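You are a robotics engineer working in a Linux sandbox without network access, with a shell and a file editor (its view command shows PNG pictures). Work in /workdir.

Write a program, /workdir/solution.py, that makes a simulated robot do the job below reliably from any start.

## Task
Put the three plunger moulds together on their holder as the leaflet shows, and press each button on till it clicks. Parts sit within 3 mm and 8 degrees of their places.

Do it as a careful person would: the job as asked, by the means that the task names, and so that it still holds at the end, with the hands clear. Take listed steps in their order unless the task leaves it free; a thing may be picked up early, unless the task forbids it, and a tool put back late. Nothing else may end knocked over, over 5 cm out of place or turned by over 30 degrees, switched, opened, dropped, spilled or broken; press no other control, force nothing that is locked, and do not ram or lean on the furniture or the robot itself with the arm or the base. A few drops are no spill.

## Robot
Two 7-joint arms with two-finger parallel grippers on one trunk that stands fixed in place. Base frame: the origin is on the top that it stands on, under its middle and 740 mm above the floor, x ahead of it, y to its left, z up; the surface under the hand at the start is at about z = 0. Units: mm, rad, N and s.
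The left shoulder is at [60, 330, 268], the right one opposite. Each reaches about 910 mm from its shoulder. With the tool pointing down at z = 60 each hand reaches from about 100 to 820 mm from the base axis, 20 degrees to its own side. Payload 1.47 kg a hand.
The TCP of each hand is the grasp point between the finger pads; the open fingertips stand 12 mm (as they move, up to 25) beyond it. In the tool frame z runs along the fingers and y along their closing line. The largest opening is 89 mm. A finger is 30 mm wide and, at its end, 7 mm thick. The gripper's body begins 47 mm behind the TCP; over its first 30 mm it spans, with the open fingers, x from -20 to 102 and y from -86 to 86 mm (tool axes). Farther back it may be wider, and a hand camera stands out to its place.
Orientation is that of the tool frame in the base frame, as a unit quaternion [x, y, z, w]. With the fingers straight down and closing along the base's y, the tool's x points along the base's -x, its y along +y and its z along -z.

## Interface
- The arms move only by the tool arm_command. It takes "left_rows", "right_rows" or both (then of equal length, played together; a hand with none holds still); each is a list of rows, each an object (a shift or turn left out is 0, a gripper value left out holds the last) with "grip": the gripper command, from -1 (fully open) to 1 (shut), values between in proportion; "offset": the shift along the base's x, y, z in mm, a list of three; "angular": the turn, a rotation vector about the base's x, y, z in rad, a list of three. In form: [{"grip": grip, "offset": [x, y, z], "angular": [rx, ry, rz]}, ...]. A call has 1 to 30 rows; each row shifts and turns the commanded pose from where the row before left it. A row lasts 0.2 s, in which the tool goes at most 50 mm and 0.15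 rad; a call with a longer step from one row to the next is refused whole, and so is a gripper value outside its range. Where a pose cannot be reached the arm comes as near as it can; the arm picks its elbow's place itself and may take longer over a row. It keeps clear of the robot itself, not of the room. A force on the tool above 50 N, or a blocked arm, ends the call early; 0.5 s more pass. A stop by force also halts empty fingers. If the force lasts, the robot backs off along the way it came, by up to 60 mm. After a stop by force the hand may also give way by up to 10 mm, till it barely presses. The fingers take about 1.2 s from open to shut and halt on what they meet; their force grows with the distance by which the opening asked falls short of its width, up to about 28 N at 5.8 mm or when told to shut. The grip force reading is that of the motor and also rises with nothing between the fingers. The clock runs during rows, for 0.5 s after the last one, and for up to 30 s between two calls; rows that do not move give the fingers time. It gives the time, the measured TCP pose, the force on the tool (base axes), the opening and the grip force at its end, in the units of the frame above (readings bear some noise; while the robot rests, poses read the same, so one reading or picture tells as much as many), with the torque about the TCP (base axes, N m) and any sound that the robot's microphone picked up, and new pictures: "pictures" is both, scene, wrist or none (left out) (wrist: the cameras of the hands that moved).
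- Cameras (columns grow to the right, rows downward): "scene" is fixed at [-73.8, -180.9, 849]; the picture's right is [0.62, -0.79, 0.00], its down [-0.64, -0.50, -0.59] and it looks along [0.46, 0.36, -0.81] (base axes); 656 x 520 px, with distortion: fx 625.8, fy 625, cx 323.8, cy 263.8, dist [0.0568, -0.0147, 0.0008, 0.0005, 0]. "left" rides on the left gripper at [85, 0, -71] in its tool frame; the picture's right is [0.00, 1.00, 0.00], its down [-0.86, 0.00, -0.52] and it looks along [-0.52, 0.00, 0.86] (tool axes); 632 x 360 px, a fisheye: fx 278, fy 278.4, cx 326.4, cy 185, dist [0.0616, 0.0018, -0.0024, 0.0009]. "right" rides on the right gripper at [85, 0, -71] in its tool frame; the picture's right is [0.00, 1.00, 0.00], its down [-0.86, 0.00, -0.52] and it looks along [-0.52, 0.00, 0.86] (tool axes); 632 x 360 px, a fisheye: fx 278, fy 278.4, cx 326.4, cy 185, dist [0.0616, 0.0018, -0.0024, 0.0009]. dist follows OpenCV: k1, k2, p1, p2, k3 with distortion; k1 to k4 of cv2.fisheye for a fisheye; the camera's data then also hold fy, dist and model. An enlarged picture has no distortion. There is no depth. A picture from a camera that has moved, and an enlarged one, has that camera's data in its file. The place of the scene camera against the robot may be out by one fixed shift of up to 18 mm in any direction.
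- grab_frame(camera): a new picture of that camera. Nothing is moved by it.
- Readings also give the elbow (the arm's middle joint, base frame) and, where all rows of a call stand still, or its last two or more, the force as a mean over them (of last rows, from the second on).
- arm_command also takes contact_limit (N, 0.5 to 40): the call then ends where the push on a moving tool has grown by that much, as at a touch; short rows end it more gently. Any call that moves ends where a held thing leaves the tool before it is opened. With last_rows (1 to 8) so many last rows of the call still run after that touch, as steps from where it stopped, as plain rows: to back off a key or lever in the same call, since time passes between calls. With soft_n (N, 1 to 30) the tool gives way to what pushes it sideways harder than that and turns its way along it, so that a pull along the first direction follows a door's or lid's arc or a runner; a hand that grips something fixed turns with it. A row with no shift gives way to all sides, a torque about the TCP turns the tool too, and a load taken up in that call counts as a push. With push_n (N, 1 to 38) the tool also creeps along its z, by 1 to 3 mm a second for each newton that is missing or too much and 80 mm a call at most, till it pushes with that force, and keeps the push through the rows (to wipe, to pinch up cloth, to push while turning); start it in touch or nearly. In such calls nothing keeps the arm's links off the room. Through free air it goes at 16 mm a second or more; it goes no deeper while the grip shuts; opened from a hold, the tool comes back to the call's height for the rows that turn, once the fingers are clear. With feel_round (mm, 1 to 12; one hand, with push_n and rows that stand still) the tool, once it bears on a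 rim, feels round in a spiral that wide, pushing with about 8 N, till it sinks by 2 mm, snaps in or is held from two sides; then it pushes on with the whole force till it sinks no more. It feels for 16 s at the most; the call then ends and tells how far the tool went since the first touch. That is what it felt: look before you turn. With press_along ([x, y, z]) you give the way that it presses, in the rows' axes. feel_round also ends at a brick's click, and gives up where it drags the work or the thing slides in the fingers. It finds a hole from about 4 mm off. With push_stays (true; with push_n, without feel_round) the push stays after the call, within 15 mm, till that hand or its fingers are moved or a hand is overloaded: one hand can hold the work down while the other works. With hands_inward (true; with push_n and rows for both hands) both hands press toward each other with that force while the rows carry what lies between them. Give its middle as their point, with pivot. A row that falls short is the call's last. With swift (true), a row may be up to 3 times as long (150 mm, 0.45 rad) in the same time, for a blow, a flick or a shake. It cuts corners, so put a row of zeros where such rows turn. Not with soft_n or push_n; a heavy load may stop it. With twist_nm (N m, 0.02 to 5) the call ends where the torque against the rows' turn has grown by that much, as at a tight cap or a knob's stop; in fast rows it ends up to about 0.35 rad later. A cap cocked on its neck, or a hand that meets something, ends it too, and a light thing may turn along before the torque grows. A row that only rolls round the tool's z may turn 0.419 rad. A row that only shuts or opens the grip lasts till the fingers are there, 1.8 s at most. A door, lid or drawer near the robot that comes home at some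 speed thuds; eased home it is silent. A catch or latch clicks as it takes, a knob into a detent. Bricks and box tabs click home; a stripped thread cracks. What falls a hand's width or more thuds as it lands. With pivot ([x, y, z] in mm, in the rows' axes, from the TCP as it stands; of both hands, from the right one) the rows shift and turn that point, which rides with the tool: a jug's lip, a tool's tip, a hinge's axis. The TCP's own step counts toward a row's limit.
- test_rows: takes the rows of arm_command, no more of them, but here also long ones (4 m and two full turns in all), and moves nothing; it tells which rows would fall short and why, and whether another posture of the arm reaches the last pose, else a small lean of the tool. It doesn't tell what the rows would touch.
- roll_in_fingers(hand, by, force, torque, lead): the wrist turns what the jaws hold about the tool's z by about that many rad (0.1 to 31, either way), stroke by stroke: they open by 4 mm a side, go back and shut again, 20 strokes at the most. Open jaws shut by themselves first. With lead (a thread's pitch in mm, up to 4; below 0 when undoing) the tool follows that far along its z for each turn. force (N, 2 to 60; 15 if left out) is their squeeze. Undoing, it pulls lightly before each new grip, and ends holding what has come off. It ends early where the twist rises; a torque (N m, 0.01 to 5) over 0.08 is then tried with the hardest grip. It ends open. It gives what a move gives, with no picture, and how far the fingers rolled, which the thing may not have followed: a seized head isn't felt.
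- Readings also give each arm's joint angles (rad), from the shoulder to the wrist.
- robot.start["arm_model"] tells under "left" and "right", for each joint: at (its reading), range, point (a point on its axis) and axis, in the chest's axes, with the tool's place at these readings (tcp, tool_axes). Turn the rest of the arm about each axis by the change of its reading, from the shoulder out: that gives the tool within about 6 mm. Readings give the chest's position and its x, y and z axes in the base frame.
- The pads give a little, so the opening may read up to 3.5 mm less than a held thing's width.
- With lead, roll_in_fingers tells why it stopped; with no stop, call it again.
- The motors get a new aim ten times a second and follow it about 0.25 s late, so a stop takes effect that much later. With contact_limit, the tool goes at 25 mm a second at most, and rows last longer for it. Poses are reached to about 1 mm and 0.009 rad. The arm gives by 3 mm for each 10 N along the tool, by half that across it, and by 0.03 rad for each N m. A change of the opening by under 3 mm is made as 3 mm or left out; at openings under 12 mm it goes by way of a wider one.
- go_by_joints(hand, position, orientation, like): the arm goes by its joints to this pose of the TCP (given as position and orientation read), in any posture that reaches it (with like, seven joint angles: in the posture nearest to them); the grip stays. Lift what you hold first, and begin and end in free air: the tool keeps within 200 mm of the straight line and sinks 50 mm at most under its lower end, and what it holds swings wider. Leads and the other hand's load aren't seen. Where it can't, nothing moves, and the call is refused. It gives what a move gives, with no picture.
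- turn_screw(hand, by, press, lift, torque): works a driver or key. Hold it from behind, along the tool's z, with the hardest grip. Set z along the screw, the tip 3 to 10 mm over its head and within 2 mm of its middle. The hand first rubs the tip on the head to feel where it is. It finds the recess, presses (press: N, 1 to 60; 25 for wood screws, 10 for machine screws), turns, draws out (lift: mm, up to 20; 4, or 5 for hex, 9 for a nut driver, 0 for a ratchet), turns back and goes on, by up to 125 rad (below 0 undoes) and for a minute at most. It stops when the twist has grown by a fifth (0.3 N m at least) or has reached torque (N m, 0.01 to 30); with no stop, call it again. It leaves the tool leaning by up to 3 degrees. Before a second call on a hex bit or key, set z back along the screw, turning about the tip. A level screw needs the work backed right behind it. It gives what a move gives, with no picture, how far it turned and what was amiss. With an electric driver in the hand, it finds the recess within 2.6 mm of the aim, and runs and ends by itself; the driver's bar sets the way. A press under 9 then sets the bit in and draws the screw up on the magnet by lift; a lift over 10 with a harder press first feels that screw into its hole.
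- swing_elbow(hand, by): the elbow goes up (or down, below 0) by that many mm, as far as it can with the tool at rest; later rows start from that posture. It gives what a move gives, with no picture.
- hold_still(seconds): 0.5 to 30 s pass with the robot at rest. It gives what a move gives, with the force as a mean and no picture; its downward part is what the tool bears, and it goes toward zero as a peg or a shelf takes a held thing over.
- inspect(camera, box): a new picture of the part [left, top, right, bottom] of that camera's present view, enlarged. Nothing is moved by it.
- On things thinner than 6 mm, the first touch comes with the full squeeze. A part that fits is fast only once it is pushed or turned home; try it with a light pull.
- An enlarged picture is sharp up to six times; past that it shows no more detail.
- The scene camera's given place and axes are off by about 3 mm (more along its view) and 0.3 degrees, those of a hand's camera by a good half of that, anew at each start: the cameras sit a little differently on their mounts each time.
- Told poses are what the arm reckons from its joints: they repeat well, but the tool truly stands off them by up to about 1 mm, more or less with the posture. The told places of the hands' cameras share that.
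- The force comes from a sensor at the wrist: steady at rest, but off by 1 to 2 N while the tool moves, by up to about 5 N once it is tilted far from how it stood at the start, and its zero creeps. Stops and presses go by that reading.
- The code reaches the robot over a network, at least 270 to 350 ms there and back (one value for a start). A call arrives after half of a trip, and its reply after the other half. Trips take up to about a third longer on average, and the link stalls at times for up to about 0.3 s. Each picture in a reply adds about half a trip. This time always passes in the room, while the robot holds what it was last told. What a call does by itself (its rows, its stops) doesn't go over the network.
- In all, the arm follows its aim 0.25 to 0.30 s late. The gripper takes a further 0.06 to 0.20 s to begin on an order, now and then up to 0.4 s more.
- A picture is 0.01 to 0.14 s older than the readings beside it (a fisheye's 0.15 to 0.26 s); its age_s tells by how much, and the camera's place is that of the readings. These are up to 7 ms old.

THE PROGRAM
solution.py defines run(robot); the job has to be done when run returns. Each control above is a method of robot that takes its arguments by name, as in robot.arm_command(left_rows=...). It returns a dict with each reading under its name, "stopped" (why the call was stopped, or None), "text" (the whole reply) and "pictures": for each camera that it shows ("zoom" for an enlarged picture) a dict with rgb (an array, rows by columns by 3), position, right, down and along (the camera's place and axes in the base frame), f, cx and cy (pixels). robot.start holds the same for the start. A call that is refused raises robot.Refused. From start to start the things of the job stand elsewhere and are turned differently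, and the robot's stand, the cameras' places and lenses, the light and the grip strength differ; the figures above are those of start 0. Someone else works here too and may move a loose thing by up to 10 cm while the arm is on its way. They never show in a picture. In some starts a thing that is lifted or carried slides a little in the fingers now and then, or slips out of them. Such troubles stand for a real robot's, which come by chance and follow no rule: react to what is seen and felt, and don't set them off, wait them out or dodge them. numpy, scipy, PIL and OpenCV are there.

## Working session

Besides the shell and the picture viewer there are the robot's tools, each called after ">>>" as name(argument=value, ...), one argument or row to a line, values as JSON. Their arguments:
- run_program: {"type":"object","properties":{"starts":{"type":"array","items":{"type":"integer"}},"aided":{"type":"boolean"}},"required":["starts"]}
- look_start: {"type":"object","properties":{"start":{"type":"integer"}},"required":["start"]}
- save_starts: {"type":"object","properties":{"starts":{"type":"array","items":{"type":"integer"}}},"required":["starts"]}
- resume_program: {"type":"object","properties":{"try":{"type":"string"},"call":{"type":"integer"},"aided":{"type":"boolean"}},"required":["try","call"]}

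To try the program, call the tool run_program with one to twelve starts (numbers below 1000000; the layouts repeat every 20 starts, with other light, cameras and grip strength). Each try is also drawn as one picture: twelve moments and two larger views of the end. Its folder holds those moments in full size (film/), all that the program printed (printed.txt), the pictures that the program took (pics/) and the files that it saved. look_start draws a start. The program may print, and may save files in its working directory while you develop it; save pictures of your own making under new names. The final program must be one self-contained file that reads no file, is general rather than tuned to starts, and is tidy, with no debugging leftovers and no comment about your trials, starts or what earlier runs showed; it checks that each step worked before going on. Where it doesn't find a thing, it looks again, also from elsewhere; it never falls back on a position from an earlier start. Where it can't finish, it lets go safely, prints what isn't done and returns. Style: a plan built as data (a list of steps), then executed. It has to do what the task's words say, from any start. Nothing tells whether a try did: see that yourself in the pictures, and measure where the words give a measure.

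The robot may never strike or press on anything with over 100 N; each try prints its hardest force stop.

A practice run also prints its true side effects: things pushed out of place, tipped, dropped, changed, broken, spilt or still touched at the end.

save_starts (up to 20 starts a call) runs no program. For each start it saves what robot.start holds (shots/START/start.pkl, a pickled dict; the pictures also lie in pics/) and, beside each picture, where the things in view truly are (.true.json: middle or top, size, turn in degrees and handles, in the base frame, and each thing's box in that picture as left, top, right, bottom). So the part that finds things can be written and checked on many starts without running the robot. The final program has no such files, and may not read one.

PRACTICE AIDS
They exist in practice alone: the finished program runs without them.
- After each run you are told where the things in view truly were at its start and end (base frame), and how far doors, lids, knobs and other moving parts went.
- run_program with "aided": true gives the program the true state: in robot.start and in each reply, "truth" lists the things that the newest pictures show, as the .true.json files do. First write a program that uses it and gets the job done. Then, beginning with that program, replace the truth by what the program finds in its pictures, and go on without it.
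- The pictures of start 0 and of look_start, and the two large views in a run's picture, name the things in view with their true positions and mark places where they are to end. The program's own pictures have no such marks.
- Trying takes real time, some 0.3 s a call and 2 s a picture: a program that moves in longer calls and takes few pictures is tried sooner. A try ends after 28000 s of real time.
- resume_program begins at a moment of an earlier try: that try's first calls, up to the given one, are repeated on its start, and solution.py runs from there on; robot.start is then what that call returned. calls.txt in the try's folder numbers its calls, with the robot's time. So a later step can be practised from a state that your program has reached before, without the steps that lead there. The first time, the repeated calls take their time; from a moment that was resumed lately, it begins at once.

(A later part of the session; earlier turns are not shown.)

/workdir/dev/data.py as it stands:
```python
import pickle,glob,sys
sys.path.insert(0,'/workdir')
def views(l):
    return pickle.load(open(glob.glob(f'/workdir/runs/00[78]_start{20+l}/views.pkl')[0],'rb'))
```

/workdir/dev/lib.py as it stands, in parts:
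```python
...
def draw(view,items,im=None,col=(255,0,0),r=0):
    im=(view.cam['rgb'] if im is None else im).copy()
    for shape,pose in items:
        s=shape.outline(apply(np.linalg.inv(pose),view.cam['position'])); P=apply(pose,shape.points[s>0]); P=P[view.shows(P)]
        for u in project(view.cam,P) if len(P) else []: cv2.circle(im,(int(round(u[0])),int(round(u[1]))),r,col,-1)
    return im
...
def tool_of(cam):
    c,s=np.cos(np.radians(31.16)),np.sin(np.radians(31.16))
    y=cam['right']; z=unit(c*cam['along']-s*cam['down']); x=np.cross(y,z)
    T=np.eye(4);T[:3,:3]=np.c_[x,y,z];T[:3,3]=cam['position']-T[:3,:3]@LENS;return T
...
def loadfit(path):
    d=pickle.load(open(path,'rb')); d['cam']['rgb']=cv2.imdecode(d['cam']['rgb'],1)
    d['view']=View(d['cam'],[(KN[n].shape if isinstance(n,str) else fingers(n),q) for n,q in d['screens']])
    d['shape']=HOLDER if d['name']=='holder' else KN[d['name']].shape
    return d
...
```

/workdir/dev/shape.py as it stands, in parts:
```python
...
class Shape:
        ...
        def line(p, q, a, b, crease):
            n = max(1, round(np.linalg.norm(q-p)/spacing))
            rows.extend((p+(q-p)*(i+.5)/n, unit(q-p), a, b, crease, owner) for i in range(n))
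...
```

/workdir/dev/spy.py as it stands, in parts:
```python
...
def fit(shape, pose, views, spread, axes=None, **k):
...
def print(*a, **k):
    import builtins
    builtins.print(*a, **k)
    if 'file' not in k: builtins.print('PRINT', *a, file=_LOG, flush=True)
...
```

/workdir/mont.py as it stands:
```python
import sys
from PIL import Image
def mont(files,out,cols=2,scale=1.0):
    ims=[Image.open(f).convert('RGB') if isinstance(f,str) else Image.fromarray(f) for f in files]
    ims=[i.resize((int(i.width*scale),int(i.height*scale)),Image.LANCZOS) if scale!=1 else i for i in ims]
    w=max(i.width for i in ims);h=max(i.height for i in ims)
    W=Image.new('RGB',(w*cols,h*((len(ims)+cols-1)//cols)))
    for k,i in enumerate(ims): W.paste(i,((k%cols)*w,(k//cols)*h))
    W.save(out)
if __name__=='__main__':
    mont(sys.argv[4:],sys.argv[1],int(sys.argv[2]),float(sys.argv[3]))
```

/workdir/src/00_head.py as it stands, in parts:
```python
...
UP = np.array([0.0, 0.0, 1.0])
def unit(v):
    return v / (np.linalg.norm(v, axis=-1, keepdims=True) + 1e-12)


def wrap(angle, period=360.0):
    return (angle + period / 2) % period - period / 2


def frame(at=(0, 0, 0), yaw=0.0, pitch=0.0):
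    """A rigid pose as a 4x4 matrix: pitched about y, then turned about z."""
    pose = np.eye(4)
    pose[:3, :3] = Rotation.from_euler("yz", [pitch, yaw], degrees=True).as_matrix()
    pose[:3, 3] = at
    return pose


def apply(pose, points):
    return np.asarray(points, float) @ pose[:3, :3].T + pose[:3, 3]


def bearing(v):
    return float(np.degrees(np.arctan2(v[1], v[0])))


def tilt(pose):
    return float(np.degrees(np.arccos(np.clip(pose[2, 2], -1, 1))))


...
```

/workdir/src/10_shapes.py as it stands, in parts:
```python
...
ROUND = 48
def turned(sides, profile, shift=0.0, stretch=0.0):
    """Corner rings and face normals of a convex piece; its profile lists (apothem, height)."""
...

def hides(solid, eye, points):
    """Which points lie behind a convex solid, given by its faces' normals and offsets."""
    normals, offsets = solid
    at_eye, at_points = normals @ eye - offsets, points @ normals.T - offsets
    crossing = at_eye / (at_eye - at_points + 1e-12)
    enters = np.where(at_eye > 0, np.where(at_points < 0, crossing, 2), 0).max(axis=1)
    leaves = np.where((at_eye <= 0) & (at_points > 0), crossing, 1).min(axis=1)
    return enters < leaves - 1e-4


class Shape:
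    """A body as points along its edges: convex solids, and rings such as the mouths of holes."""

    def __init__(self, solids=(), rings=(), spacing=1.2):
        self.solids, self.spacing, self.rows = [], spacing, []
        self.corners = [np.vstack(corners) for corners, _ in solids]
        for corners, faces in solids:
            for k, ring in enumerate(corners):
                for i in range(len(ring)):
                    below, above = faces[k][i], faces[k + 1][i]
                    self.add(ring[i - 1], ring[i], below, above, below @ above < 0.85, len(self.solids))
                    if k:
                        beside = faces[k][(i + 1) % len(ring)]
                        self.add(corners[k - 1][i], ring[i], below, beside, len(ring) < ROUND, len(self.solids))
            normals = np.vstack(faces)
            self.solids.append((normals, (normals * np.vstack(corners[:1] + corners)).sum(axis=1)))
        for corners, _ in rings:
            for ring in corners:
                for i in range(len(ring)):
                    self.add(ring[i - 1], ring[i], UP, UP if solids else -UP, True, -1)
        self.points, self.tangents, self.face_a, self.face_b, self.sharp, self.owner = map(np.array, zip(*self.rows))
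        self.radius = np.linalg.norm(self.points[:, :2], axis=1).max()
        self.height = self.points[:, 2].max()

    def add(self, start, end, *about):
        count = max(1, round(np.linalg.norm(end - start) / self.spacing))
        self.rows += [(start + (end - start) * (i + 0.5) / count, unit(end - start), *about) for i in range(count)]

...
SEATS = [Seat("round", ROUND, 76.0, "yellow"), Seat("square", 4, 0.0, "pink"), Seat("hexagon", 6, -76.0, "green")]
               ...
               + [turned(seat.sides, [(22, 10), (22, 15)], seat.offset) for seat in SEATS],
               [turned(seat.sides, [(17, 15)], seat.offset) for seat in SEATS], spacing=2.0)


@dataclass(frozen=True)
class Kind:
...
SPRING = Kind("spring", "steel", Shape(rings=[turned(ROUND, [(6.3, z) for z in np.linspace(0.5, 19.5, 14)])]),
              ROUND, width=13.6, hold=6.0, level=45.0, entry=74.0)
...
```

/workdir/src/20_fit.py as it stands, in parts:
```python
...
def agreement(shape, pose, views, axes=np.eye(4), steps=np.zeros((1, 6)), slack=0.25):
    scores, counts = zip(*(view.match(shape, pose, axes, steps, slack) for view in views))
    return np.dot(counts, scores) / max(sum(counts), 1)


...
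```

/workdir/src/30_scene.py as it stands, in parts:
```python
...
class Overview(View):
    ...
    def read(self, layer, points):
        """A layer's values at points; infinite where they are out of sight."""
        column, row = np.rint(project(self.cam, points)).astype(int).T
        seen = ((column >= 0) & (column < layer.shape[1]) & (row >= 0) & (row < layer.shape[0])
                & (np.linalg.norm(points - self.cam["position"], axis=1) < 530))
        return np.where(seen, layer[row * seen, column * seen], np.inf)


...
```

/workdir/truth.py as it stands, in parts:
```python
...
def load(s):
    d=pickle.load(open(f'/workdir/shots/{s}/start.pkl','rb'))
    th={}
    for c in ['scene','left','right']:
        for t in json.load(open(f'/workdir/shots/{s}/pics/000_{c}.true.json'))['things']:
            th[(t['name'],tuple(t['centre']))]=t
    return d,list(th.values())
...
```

View /workdir/pics/a.png

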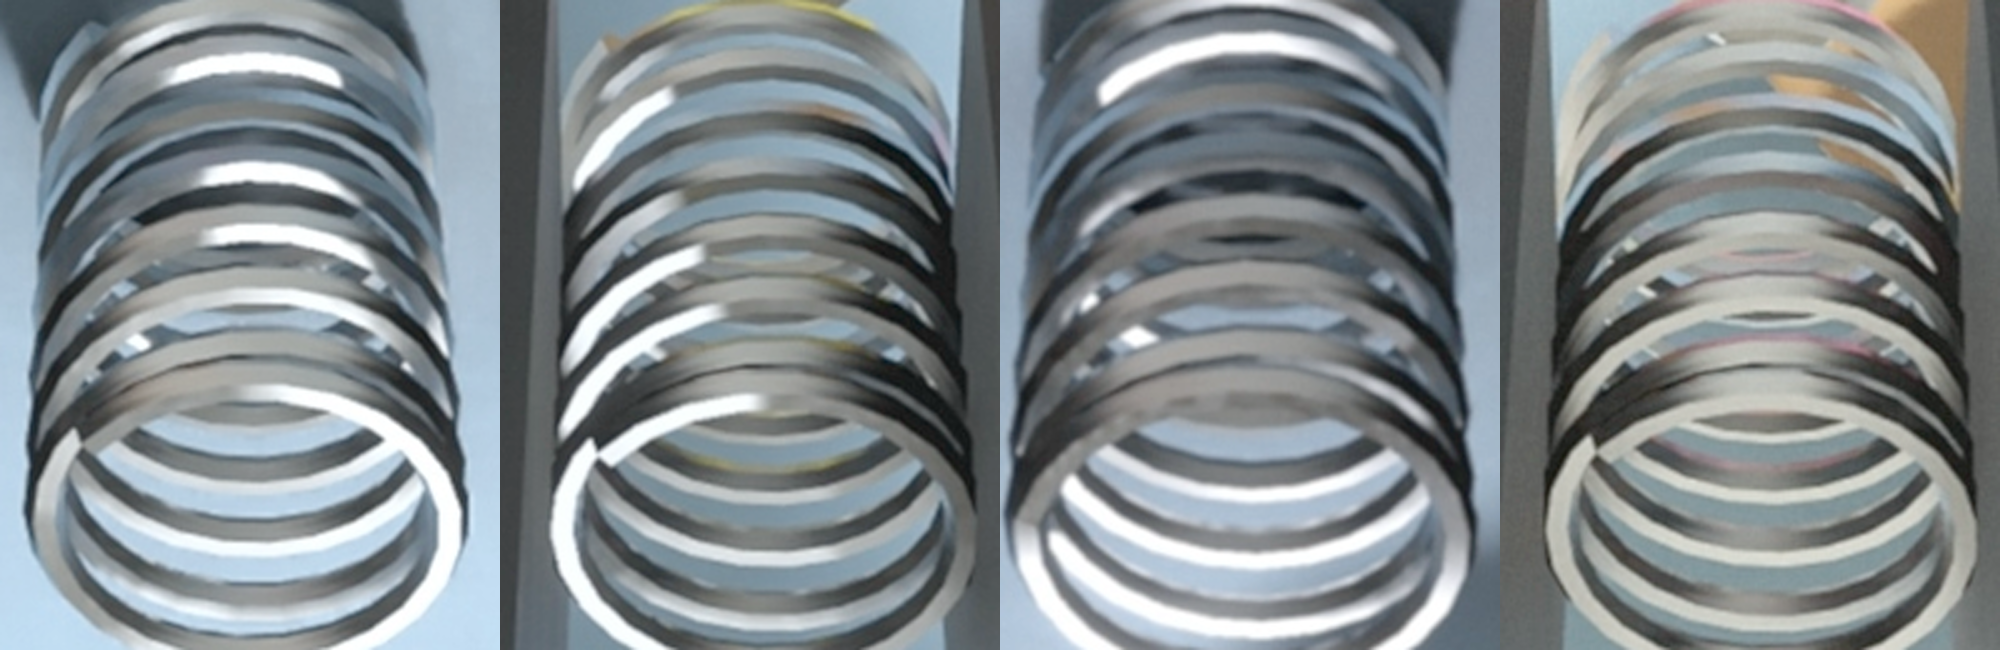

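```bash
cd /workdir/dev && cat > s1.py <<'E'
from lib import *
from scipy.optimize import minimize
def coil(ro,w,t,turns,e,endt,H,hand,phase=0,n=16):
    s=np.linspace(0,turns,int(round(turns*n))+1); a=hand*2*np.pi*s+np.radians(phase)
    z=np.interp(s,[0,endt,turns-endt,turns],[0,e,H-t-e,H-t])
    sh=Shape.__new__(Shape); sh.solids=[];sh.corners=[];sh.rows=[];sh.spacing=2.5
    out=np.c_[np.cos(a),np.sin(a),0*a]
    for r,so in ((ro,1),(ro-w,-1)):
        for dz,su in ((0,-1),(t,1)):
            P=out*r+np.outer(z+dz,UP)
            for i in range(len(P)-1): sh.add(P[i],P[i+1],so*unit(out[i]+out[i+1]),su*UP,True,-1)
    sh.points,sh.tangents,sh.face_a,sh.face_b,sh.sharp,sh.owner=map(np.array,zip(*sh.rows)); sh.height=H; sh.radius=ro
    return sh
def data(name,whos,runs='010*'):
    D=[]
    for p in sorted(glob.glob(f'/workdir/runs/{runs}/fit*.pkl')):
        d=pickle.load(open(p,'rb'))
        if d['name']==name and d['who'].split('<')[0] in whos:
            d=loadfit(p); mid=apply(d['pose'],UP*d['shape'].height/2)
            T=[t for t in d['truth'] if name.split()[-1] in t['name']]; d['t']=min(T,key=lambda t:np.linalg.norm(t['centre']-mid)); d['path']=p; D.append(d)
    return D
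if __name__=='__main__':
    D=data('spring',['pick']); print(len(D))
    for hand in (1,-1):
      for turns in (7,7.5,8,8.5,9):
        res=[]
        for ph in (0,90,180,270):
            sh=coil(6.8,.8,1.,turns,.9,1,20,hand,ph)
            res.append(np.mean([fit(sh,frame(np.array(d['t']['centre'])-[0,0,10],d['t']['yaw']),[d['view']],[1,1,1,0,0,0],rounds=6,slack=.1)[1] for d in D[:6]]))
        print(hand,turns,np.array(res))
E
time python s1.py
```

```text
12
1 7 [0.26 0.27 0.26 0.26]
1 7.5 [0.26 0.25 0.26 0.24]
1 8 [0.31 0.27 0.28 0.28]
1 8.5 [0.27 0.28 0.27 0.29]
1 9 [0.24 0.25 0.26 0.25]
-1 7 [0.26 0.25 0.27 0.25]
-1 7.5 [0.26 0.25 0.26 0.26]
-1 8 [0.26 0.26 0.27 0.27]
-1 8.5 [0.26 0.25 0.26 0.26]
-1 9 [0.23 0.25 0.25 0.25]
real	0m9.494s
user	0m18.179s
sys	0m0.128s
```

```bash
cd /workdir/dev && cat > s2.py <<'E'
from s1 import *
D=data('spring',['pick','sight_held'])[::2]+data('spring',['sight_held'])[::2]
for d in D: d['p']=frame(np.array(d['t']['centre'])-[0,0,10],d['t']['yaw'])
rng=np.random.default_rng(0)
mean=np.array([6.8,.8,1.,8,.9,1,20,0]); sd=np.array([.1,.15,.2,.15,.4,.3,.4,25])
def mk(x): return coil(*x[:7],1,x[7])
for it in range(9):
    sh=mk(mean); S=[]
    for d in D:
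        d['p'],s=fit(sh,frame(d['p'][:3,3],d['t']['yaw']),[d['view']],[1,1,1,1,1,0],rounds=9,slack=.08); S.append(s)
    print(it,mean,np.mean(S),np.mean([d['p'][:3,3]+[0,0,10]-d['t']['centre'] for d in D],0))
    X=mean+sd*rng.standard_normal((50,8))
    sc=[]
    for x in X:
        sh=mk(x); st=np.vstack([np.zeros(6),rng.standard_normal((60,6))*[.2,.2,.3,0,0,0]])
        sc.append(np.mean([agreement(sh,d['p'],[d['view']],frame(d['p'][:3,3]),st,.08).max() for d in D]))
    b=X[np.argsort(sc)[-8:]]; mean=b.mean(0); sd=.5*sd+.55*b.std(0)
ims=[draw(d['view'],[(mk(mean),d['p'])],r=1)[130:500,170:460] for d in D[:6]]
mont(ims,'/workdir/pics/a.png',6,1.15)
E
time python s2.py
```

```text
0 [ 6.8  0.8  1.   8.   0.9  1.  20.   0. ] 0.313635806177683 [-0.19  0.29 -1.22]
1 [ 6.82  0.76  1.01  7.91  1.2   0.98 20.14 -1.21] 0.33420473492963576 [-0.21  0.31 -1.5 ]
2 [ 6.88  0.78  0.98  7.98  1.25  1.   20.08 -3.9 ] 0.3409897398190997 [-0.24  0.4  -1.58]
3 [ 6.92  0.79  1.01  7.98  1.27  1.04 20.21 -8.66] 0.3325515401134799 [-0.42  0.86 -2.26]
4 [ 6.9   0.78  1.03  7.97  1.37  1.09 20.41 -1.85] 0.3299408400250817 [-0.53  1.19 -2.69]
5 [ 6.9   0.77  1.02  8.    1.36  1.09 20.5   3.19] 0.33134618992629783 [-0.59  1.3  -2.78]
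6 [ 6.92  0.75  1.03  8.    1.32  1.02 20.51 -0.05] 0.3423380264041523 [-0.57  1.29 -2.85]
7 [ 6.91  0.78  1.03  8.01  1.29  1.03 20.6  -4.01] 0.3392736203819395 [-0.6   1.38 -2.93]
8 [ 6.92  0.74  1.09  8.01  1.23  1.03 20.53 -1.22] 0.33564887343306915 [-0.68  1.5  -3.12]
real	0m27.360s
user	0m36.451s
sys	0m0.280s
```

View /workdir/pics/a.png

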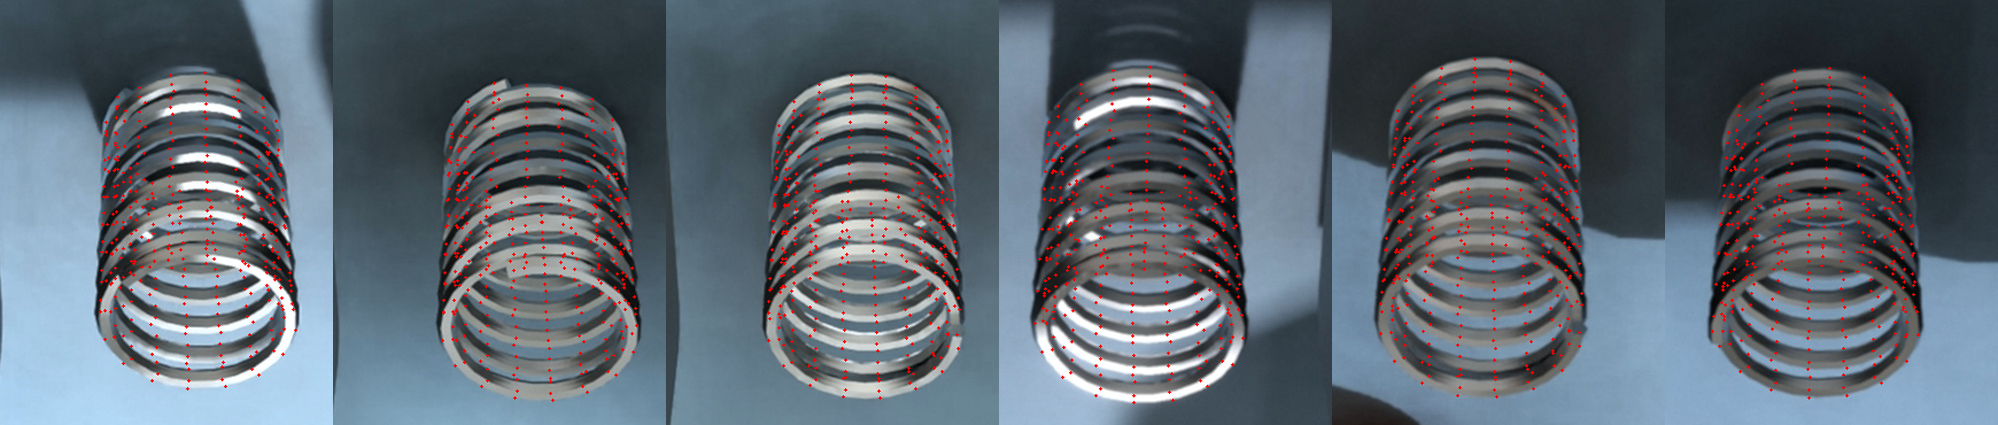

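```bash
cd /workdir/dev && cat > s3.py <<'E'
from s1 import *
H=coil(6.74,.72,1.05,8,1.17,1,20,1,0)
cyl=Shape([turned(ROUND,[(6.74,.5),(6.74,19.5)])],[turned(ROUND,[(6.02,19.5)])])
cyl2=Shape([turned(ROUND,[(6.74,.5),(6.74,19.5)])],[turned(ROUND,[(6.02,19.5)])]*3)
rng=np.random.default_rng(1)
for who,sp,pert in (('recognise',[4,4,1,0,0],[3,3,.5]),('pick',[2,2,1,0,0],[1,1,.5]),('sight_held',[2,2,2.5,3,3],[1,1,1.5]),('place',[1.5,1.5,3,2,2],[1,1,1.5])):
    D=data('spring',[who])
    for nm,sh,phs in (('dense',SPRING.shape,[0]),('cyl',cyl,[0]),('cyl2',cyl2,[0]),('helix',H,[0,90,180,270])):
        E=[];t0=time.time()
        for d in D:
            for k in range(2):
                g=np.array(d['t']['centre'])-[0,0,10]+rng.standard_normal(3)*pert
                p,s=max((fit(sh,frame(g,ph),[d['view']],sp+[35*(len(phs)>1)],rounds=14,slack=.12) for ph in phs),key=lambda o:o[1])
                e=apply(p,[0,0,10])-d['t']['centre']; T=tool_of(d['cam'])
                E.append([e@T[:3,0],e@T[:3,1],e[2],tilt(p),s,abs(wrap(bearing(p[:3,0])-d['t']['yaw']))])
        E=np.array(E); print(who,nm,len(E),'mean',E.mean(0),'sd',E.std(0)[:5],'max',abs(E).max(0)[:4],'smin %.2f'%E[:,4].min(),'%.2fs'%((time.time()-t0)/len(E)))
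E
time python s3.py
```

```text
recognise dense 24 mean [ 0.54  0.62  0.01  0.    0.32 92.58] sd [0.62 0.66 0.49 0.   0.02] max [1.78 1.59 1.06 0.  ] smin 0.29 0.14s
recognise cyl 24 mean [ 0.48  0.41 -0.86  0.    0.48 92.58] sd [0.59 0.65 0.66 0.   0.04] max [1.98 1.33 2.61 0.  ] smin 0.43 0.04s
recognise cyl2 24 mean [ 0.62  0.41 -0.7   0.    0.47 92.58] sd [0.66 0.65 0.68 0.   0.03] max [2.05 1.35 2.63 0.  ] smin 0.42 0.06s
recognise helix 24 mean [ 0.68  0.34 -0.21  0.    0.35 47.81] sd [0.86 0.65 0.73 0.   0.03] max [2.01 1.29 2.49 0.  ] smin 0.30 0.34s
pick dense 24 mean [ 0.92  0.61  0.25  0.    0.3  92.58] sd [0.84 0.5  0.84 0.   0.02] max [2.92 1.74 1.96 0.  ] smin 0.27 0.14s
pick cyl 24 mean [-0.09  0.5  -1.01  0.    0.54 92.58] sd [1.17 0.63 1.01 0.   0.05] max [2.51 1.61 3.28 0.  ] smin 0.48 0.04s
pick cyl2 24 mean [ 0.35  0.48 -0.74  0.    0.52 92.58] sd [0.75 0.63 0.61 0.   0.04] max [2.34 1.54 2.87 0.  ] smin 0.47 0.06s
pick helix 24 mean [ 0.58  0.41 -0.33  0.    0.37 20.07] sd [0.43 0.65 0.39 0.   0.02] max [1.24 1.43 0.93 0.  ] smin 0.34 0.34s
sight_held dense 24 mean [-0.76  0.13 -1.22  3.22  0.33 92.67] sd [1.1  0.58 1.2  1.44 0.03] max [3.62 1.28 3.67 5.91] smin 0.27 0.12s
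sight_held cyl 24 mean [-1.29  0.18 -2.22  2.59  0.59 92.67] sd [0.91 0.7  1.24 0.96 0.06] max [2.67 1.26 4.72 5.22] smin 0.51 0.03s
sight_held cyl2 24 mean [-0.8   0.22 -2.    4.11  0.57 92.65] sd [1.41 0.65 1.61 1.33 0.08] max [5.01 1.31 5.81 5.93] smin 0.29 0.05s
sight_held helix 24 mean [ 0.92  0.06  0.36  0.77  0.39 36.07] sd [0.73 0.72 0.98 0.56 0.03] max [3.44 1.38 3.69 2.55] smin 0.34 0.28s
place dense 24 mean [ 1.48  0.44  1.74  1.55  0.36 93.25] sd [1.   0.73 1.56 0.79 0.02] max [3.97 1.99 6.53 3.21] smin 0.31 0.16s
place cyl 24 mean [ 1.57  0.21  1.    2.19  0.69 93.23] sd [0.61 0.78 0.79 1.45 0.07] max [2.54 1.47 2.25 4.46] smin 0.58 0.05s
place cyl2 24 mean [ 1.25  0.22  0.44  1.5   0.6  93.24] sd [0.63 0.77 0.99 1.2  0.07] max [2.32 1.45 2.31 4.29] smin 0.46 0.07s
place helix 24 mean [ 1.44  0.28  1.69  1.86  0.38 87.03] sd [1.12 0.74 1.8  0.68 0.03] max [3.31 1.6  5.61 3.17] smin 0.32 0.37s
real	0m57.334s
user	1m46.161s
sys	0m0.335s
```

```bash
cd /workdir && grep -v "survey\|engage\|recognise" runs/010_start46/log.txt | awk '/PRINT/{f=1} f' | grep -v "^{\|^$" | cut -c1-330 | sed -n 4,26p; grep -h "stopped" runs/010*/log.txt | grep "^#" | cut -c1-420 | head
```

```text
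SURVEY [342.9  88.8  -1.2  90.    0. ] button(291,356;0)0.73 button(338,247;0)0.80
== button [338.6 247.4   7.6]
#230 test ok
   grasp left (yaw -90 pitch 0) (yaw -145 pitch -0)
#231 t367 pick<assemble<run l [339.  248.1  65.4] F [ 0.1 -0.2  0.1] w 40.0 0.0   
#233 t369 pick<assemble<run l [340.3 247.3  65.6] F [ 0.1  0.  -0.1] w 40.0 0.0   
#234 t371 pick<assemble<run l [340.2 246.9  27. ] F [0.3 0.2 0.4] w 40.0 0.1   
   fit053 pick button [339.3 245.5  -3.2   0.    0. ] moved [-0.3 -0.9 -0.4  0. ] s1.17 err [-0.7 -2.5 -3.2] yaw -5.0 mould button
#236 t374 set_jaws<pick<assemble l [339.9 247.   26.7] F [0.1 0.3 0.2] w 23.5 20.0   
#237 t377 place<assemble<run l [344.  89. 110.] F [0.  0.  0.4] w 23.5 20.0   
   fit054 sight_held button [343.3  87.7  79.8 -55.1   2.2] moved [ 1.  -1.2  0.   0. ] s1.07 err [-2.  -2.5 -3.2] yaw -5.1 mould button
   fit055 sight_holder holder [342.7  88.8  -1.5  90.    0. ] moved [-0.3 -0.  -0.3  0. ] s0.59 
#240 t379 place<assemble<run l [345.3  91.5 111.3] F [0.  0.3 0.1] w 23.5 20.1   
#241 t381 place<assemble<run l [347.   91.4  96.7] F [0.9 1.6 6.1] w 23.5 20.2   
#242 t382 place<assemble<run l [345.5  91.7  93. ] F [0.1 0.4 1.9] w 23.5 20.0   
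[('square stamp', [343.0, 89.0, 42.0]), ('square mould cup', [342.0, 89.0, 30.0]), ('mould spring', [341.0, 89.0, 55.0]), ('mould button', [345.0, 91.0, 76.0])]
#244 t384 place<assemble<run l [346.4  91.6  92.7] F [-0.4  0.7  4.4] w 23.5 19.8   
[('square stamp', [343.0, 89.0, 42.0]), ('square mould cup', [342.0, 89.0, 30.0]), ('mould spring', [342.0, 89.0, 55.0]), ('mould button', [346.0, 91.0, 76.0])]
#246 t385 place<assemble<run l [346.5  91.3  92.5] F [-0.7  1.5  6.7] w 23.5 20.3   
[('square stamp', [343.0, 89.0, 42.0]), ('square mould cup', [342.0, 89.0, 30.0]), ('mould spring', [342.0, 89.0, 55.0]), ('mould button', [346.0, 91.0, 76.0])]
#248 t387 place<assemble<run l [347.   91.2  92.5] F [-1.5  2.1  9.3] w 23.5 19.8   
[('square stamp', [343.0, 89.0, 42.0]), ('square mould cup', [342.0, 89.0, 30.0]), ('mould spring', [342.0, 88.0, 55.0]), ('mould button', [347.0, 91.0, 76.0])]
#250 t388 place<assemble<run l [347.2  91.1  92. ] F [-1.4  2.  12.5] w 23.5 20.1   
#82 t142 place<assemble<run l [343.1 114.6  45.5] F [ 0.3 -0.1  0.2] w 36.9 27.9 stopped in row 17 (left hand): the force on the tool changed by as much as was asked; the commanded pose now lies on the row's line, as far along as the tool got  
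#142 t230 place<assemble<run l [342.5  43.7  76.1] F [ 0.3 -0.2  0.5] w 13.5 28.3 stopped in row 9 (left hand): the force on the tool changed by as much as was asked; the commanded pose now lies on the row's line, as far along as the tool got  
#127 t231 place<assemble<run l [294.1 117.9  72.6] F [ 0.2 -0.3  0.3] w 14.4 27.9 stopped in row 9 (left hand): the force on the tool changed by as much as was asked; the commanded pose now lies on the row's line, as far along as the tool got  
#172 t299 place<assemble<run l [292.1 112.7 101.2] F [ 0.  -0.2 -0.2] w 23.5 27.9 stopped in row 5 (left hand): the force on the tool changed by as much as was asked; the commanded pose now lies on the row's line, as far along as the tool got  
#34 t78 place<assemble<run l [342.8 114.6  69.9] F [0.  0.  0.5] w 7.9 20.6 stopped in row 3 (left hand): the force on the tool changed by as much as was asked; the commanded pose now lies on the row's line, as far along as the tool got  
#124 t221 place<assemble<run l [341.4 118.9  74.2] F [0.4 0.2 0.7] w 13.5 21.0 stopped in row 9 (left hand): the force on the tool changed by as much as was asked; the commanded pose now lies on the row's line, as far along as the tool got  
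#112 t192 place<assemble<run l [344.2  11.5  44.8] F [-0.2 -0.1  0.6] w 37.2 19.7 stopped in row 17 (left hand): the force on the tool changed by as much as was asked; the commanded pose now lies on the row's line, as far along as the tool got  
```

```bash
cd /workdir/dev && cat > s4.py <<'E'
from s1 import *
D=data('button',['pick'])+data('button',['sight_held'])[::2]+data('button',['recognise'])[::3]
for d in D: d['p']=frame(np.array(d['t']['centre'])-[0,0,8.4],0)
rng=np.random.default_rng(0)
mean=np.array([8.5,11.3,6.5,11.7,9,11.7,14,10.8,15.8]); sd=np.array([.6,.4,1,.2,1,.3,1,.5,.5])
def mk(x): return Shape([turned(ROUND,[(x[0],0),(x[1],x[2]),(x[3],x[4]),(x[5],min(x[6],x[8]-.2)),(x[7],x[8])])])
for it in range(12):
    sh=mk(mean); S=[]
    for d in D:
        d['q'],s=fit(sh,d['p'],[d['view']],[1,1,0,0,0,0],rounds=8,slack=.12); S.append(s)
    F=[fit(sh,d['q'],[d['view']],[2,2,2,0,0,0],rounds=12,slack=.25) for d in D]
    E=np.array([p[:3,3]-d['p'][:3,3] for (p,s),d in zip(F,D)])
    print(it,mean,'%.3f'%np.mean(S),E.mean(0),E.std(0))
    X=mean+sd*rng.standard_normal((50,len(mean))); sc=[]
    st=np.vstack([np.zeros(6),rng.standard_normal((60,6))*[.35,.35,0,0,0,0]])
    for x in X:
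        sh=mk(x); sc.append(np.mean([agreement(sh,d['q'],[d['view']],frame(d['q'][:3,3]),st,.12).max() for d in D]))
    b=X[np.argsort(sc)[-8:]]; mean=b.mean(0); sd=.5*sd+.5*b.std(0)
ims=[draw(d['view'],[(mk(mean),d['q'])],r=1)[110:520,110:520] for d in D[::3]]
mont(ims,'/workdir/pics/a.png',4,1.1)
E
time python s4.py
```

```text
0 [ 8.5 11.3  6.5 11.7  9.  11.7 14.  10.8 15.8] 0.611 [ 0.04 -0.13 -1.45] [0.58 0.83 0.46]
1 [ 8.14 11.22  6.94 11.64  9.1  11.7  13.36 10.61 15.87] 0.743 [ 0.41 -0.35 -0.16] [0.88 0.71 0.52]
2 [ 7.92 11.21  7.26 11.6   9.13 11.74 12.88 10.67 15.82] 0.763 [ 0.46 -0.38  0.1 ] [1.11 0.8  0.54]
3 [ 7.87 11.18  7.45 11.52  9.26 11.66 12.92 10.74 15.82] 0.759 [ 0.49 -0.39  0.08] [1.13 0.79 0.55]
4 [ 7.8  11.16  7.52 11.48  9.2  11.75 12.52 10.71 15.82] 0.756 [ 0.55 -0.42  0.26] [1.25 0.86 0.57]
5 [ 7.92 11.21  7.34 11.52  9.06 11.8  12.55 10.72 15.86] 0.778 [ 0.46 -0.37 -0.09] [1.02 0.75 0.51]
6 [ 7.85 11.17  7.42 11.4   9.32 11.8  12.69 10.73 15.86] 0.773 [ 0.52 -0.39  0.05] [1.12 0.8  0.55]
7 [ 7.85 11.19  7.49 11.4   9.28 11.82 12.6  10.74 15.87] 0.776 [ 0.49 -0.38 -0.04] [1.08 0.77 0.54]
8 [ 7.79 11.23  7.37 11.37  9.3  11.87 12.61 10.76 15.88] 0.781 [ 0.48 -0.37 -0.12] [1.05 0.76 0.53]
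9 [ 7.88 11.19  7.28 11.39  9.3  11.87 12.41 10.76 15.83] 0.784 [ 0.46 -0.36 -0.11] [1.01 0.75 0.54]
10 [ 7.84 11.2   7.25 11.37  9.22 11.9  12.42 10.76 15.83] 0.781 [ 0.46 -0.36 -0.13] [1.02 0.74 0.54]
11 [ 7.86 11.16  7.14 11.37  9.32 11.89 12.51 10.75 15.83] 0.784 [ 0.46 -0.37 -0.09] [1.03 0.75 0.53]
real	0m34.133s
user	0m33.853s
sys	0m0.388s
```

View /workdir/pics/a.png

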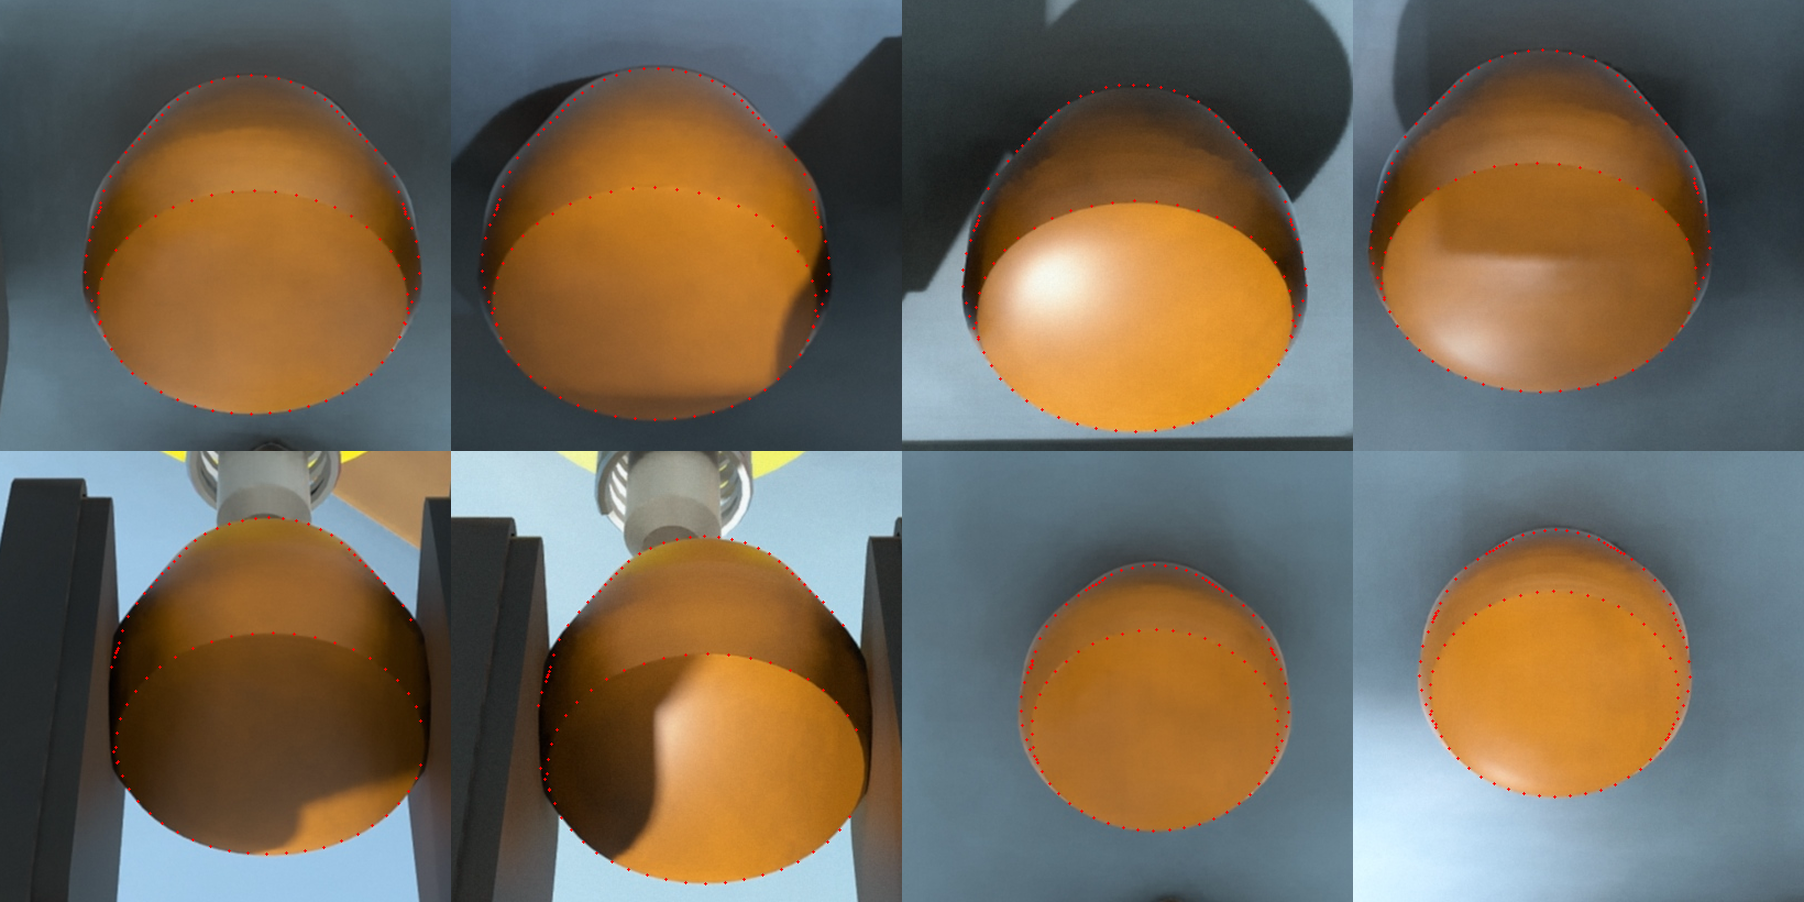

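```bash
cd /workdir && python - <<'E'
s=open('src/10_shapes.py').read()
s=s.replace('''def hides(solid''','''def mouth(sides, apothem, height, shift=0.0):
    """The rim of a hole in a level face, as a line with the normals on its two sides."""
    ring = turned(sides, [(apothem, height)], shift)[0][0]
    return [(np.vstack([ring, ring[:1]]), [UP] * sides, [UP] * sides)]


def coil(inner, outer, wire, turns, height):
    """The four edges of a square wire, wound to the right with its end turns closed."""
    wound = np.linspace(0, turns, 16 * turns + 1)
    out = np.c_[np.cos(2 * np.pi * wound), np.sin(2 * np.pi * wound), 0 * wound]
    rise = np.interp(wound, [0, 1, turns - 1, turns], [0, 1.1 * wire, height - 2.1 * wire, height - wire])
    return [(radius * out + np.outer(rise + above, UP), outward * unit(out[1:] + out[:-1]), [upward * UP] * len(out))
            for radius, outward in ((inner, -1), (outer, 1)) for above, upward in ((0, -1), (wire, 1))]


def hides(solid''')
s=s.replace('''convex solids, and rings such as the mouths of holes."""

    def __init__(self, solids=(), rings=(), spacing=1.2):''','''those of convex solids, and further lines."""

    def __init__(self, solids=(), lines=(), spacing=1.2):''')
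s=s.replace('''        for corners, _ in rings:
            for ring in corners:
                for i in range(len(ring)):
                    self.add(ring[i - 1], ring[i], UP, UP if solids else -UP, True, -1)
''','''        for line, faces_a, faces_b in lines:
            for start, end, face_a, face_b in zip(line, line[1:], faces_a, faces_b):
                self.add(start, end, face_a, face_b, True, -1)
''')
s=s.replace("[turned(seat.sides, [(17, 15)], seat.offset) for seat in SEATS], spacing=2.0)","[line for seat in SEATS for line in mouth(seat.sides, 17, 15, seat.offset)], spacing=2.0)")
i=s.index('@dataclass(frozen=True)')
s=s[:i]+'''@dataclass(frozen=True, eq=False)
class Kind:
    """A sort of part: how it looks, how it is held, and where it sits in its mould."""
    name: str
    colour: str
    shape: Shape
    convincing: float       # least score of its shape in a close-up
    width: float            # between the jaws
    hold: float             # height of the fingertips over its underside
    level: float            # height of its underside in the finished mould
    entry: float            # height of its underside where it first meets the mould
    period: float = 0.0     # turn after which it fits its place again; 0 if any turn will do
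    pattern: float = 0.0    # turn after which it looks the same again
    by_flats: bool = False


def stamp_for(seat):
    period = 360 / seat.sides * (seat.sides < ROUND)
    shape = Shape([turned(seat.sides, [(14.2, 0), (15, 0.8), (15, 10), (13, 12)]),
                   turned(ROUND, [(4, 12), (4, 62), (2.5, 64)])])
    return Kind(seat.name + " stamp", "white", shape, 0.38, width=8.0, hold=32.0, level=10.0, entry=15.0,
                period=period, pattern=period)


def cup_for(seat):
    period = 360 / seat.sides * (seat.sides < ROUND)
    shape = Shape([turned(seat.sides, [(18.7, 0), (18.7, 25)]), turned(ROUND, [(9.05, 25), (9.05, 30)])],
                  mouth(ROUND, 4.75, 30))
    return Kind(seat.name + " cup", seat.colour, shape, 0.48, width=37.4, hold=8.0, level=15.0, entry=74.0,
                period=period, pattern=period, by_flats=bool(period))


STAMPS = {seat: stamp_for(seat) for seat in SEATS}
CUPS = {seat: cup_for(seat) for seat in SEATS}
SPRING = Kind("spring", "steel", Shape(lines=coil(6.02, 6.74, 1.05, 8, 20), spacing=2.5), 0.2,
              width=13.6, hold=6.0, level=45.0, entry=74.0, pattern=360.0)
BUTTON = Kind("button", "orange", Shape([turned(ROUND, [(7.9, 0), (11.25, 7.3), (11.85, 12.4), (10.75, 15.9)])]), 0.55,
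              width=23.7, hold=4.0, level=66.0, entry=74.0)
KINDS = [*STAMPS.values(), *CUPS.values(), SPRING, BUTTON]


'''
open('src/10_shapes.py','w').write(s)
E
cd dev && cat > s5.py <<'E'
from s1 import *
rng=np.random.default_rng(1); H=SPRING.shape
for slack in (.25,.12):
  for who,sp,pert in (('recognise',[4,4,1,0,0],[3,3,.5]),('pick',[2,2,1,0,0],[1,1,.5]),('sight_held',[2,2,2.5,3,3],[1,1,1.5]),('place',[1.5,1.5,2,2,2],[1,1,1])):
        D=data('spring',[who]);E=[];t0=time.time()
        for d in D:
            for k in range(2):
                g=np.array(d['t']['centre'])-[0,0,10]+rng.standard_normal(3)*pert
                phs=np.arange(0,360,30) if who=='recognise' else [d['t']['yaw']+rng.standard_normal()*40]
                p,s=max((fit(H,frame(g,ph),[d['view']],sp+[12 if who=='recognise' else 30],rounds=12,slack=slack) for ph in phs),key=lambda o:o[1])
                e=apply(p,[0,0,10])-d['t']['centre']; T=tool_of(d['cam'])
                E.append([e@T[:3,0],e@T[:3,1],e[2],tilt(p),s,abs(wrap(bearing(p[:3,0])-d['t']['yaw']))])
        E=np.array(E); print(slack,who,len(E),'mean',E.mean(0),'sd',E.std(0)[:5],'max',abs(E).max(0)[:4],'smin %.2f'%E[:,4].min(),'%.2fs'%((time.time()-t0)/len(E)))
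  for nm,who,z in (('round cup','place',45),('square cup','place',45),('button','recognise',0),('round stamp','recognise',0)):
    print('neg',nm,np.array([max(fit(H,frame([*d['pose'][:2,3],z],ph),[d['view']],[2,2,2,2,2,30],slack=slack)[1] for ph in (0,120,240)) for d in data(nm,[who])[:5]]))
E
sed -i 's/^def coil/def coil0/' s1.py; time python s5.py
```

```text
0.25 recognise 24 mean [ 0.46  0.33 -0.01  0.    0.61 75.21] sd [0.51 0.65 0.33 0.   0.04] max [1.25 1.23 0.76 0.  ] smin 0.57 1.03s
0.25 pick 24 mean [ 0.53  0.4  -0.33  0.    0.6  25.1 ] sd [0.47 0.65 0.25 0.   0.04] max [1.73 1.46 0.91 0.  ] smin 0.55 0.10s
0.25 sight_held 24 mean [ 0.19  0.04 -0.26  2.1   0.63 32.83] sd [0.8  0.67 0.94 1.56 0.05] max [1.88 1.26 2.37 7.07] smin 0.54 0.09s
0.25 place 24 mean [ 0.57  0.29  0.58  1.91  0.58 29.57] sd [0.95 0.74 1.25 0.99 0.05] max [2.26 1.47 2.71 3.92] smin 0.48 0.11s
neg round cup [0.02 0.03 0.18 0.16]
neg square cup [0.07 0.05 0.18 0.05]
neg button [0.24 0.45 0.24 0.27 0.33]
neg round stamp [0.14 0.09 0.09 0.12 0.14]
0.12 recognise 24 mean [ 0.92  0.34 -0.06  0.    0.35 20.61] sd [0.66 0.66 0.57 0.   0.03] max [2.03 1.29 1.75 0.  ] smin 0.32 0.99s
0.12 pick 24 mean [ 0.53  0.4  -0.29  0.    0.37 27.63] sd [0.41 0.64 0.37 0.   0.02] max [1.28 1.45 0.99 0.  ] smin 0.33 0.10s
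0.12 sight_held 24 mean [ 0.44  0.04 -0.17  1.15  0.37 39.15] sd [0.63 0.68 0.78 1.11 0.04] max [1.43 1.3  2.72 4.55] smin 0.26 0.09s
0.12 place 24 mean [ 0.78  0.28  0.86  1.45  0.36 39.45] sd [1.05 0.64 1.52 0.89 0.03] max [3.17 1.39 4.34 3.56] smin 0.31 0.11s
neg round cup [0.01 0.03 0.06 0.07]
neg square cup [0.04 0.02 0.03 0.01]
neg button [0.13 0.22 0.14 0.14 0.16]
neg round stamp [0.08 0.06 0.06 0.06 0.09]
real	1m18.835s
user	2m31.715s
sys	0m0.420s
```

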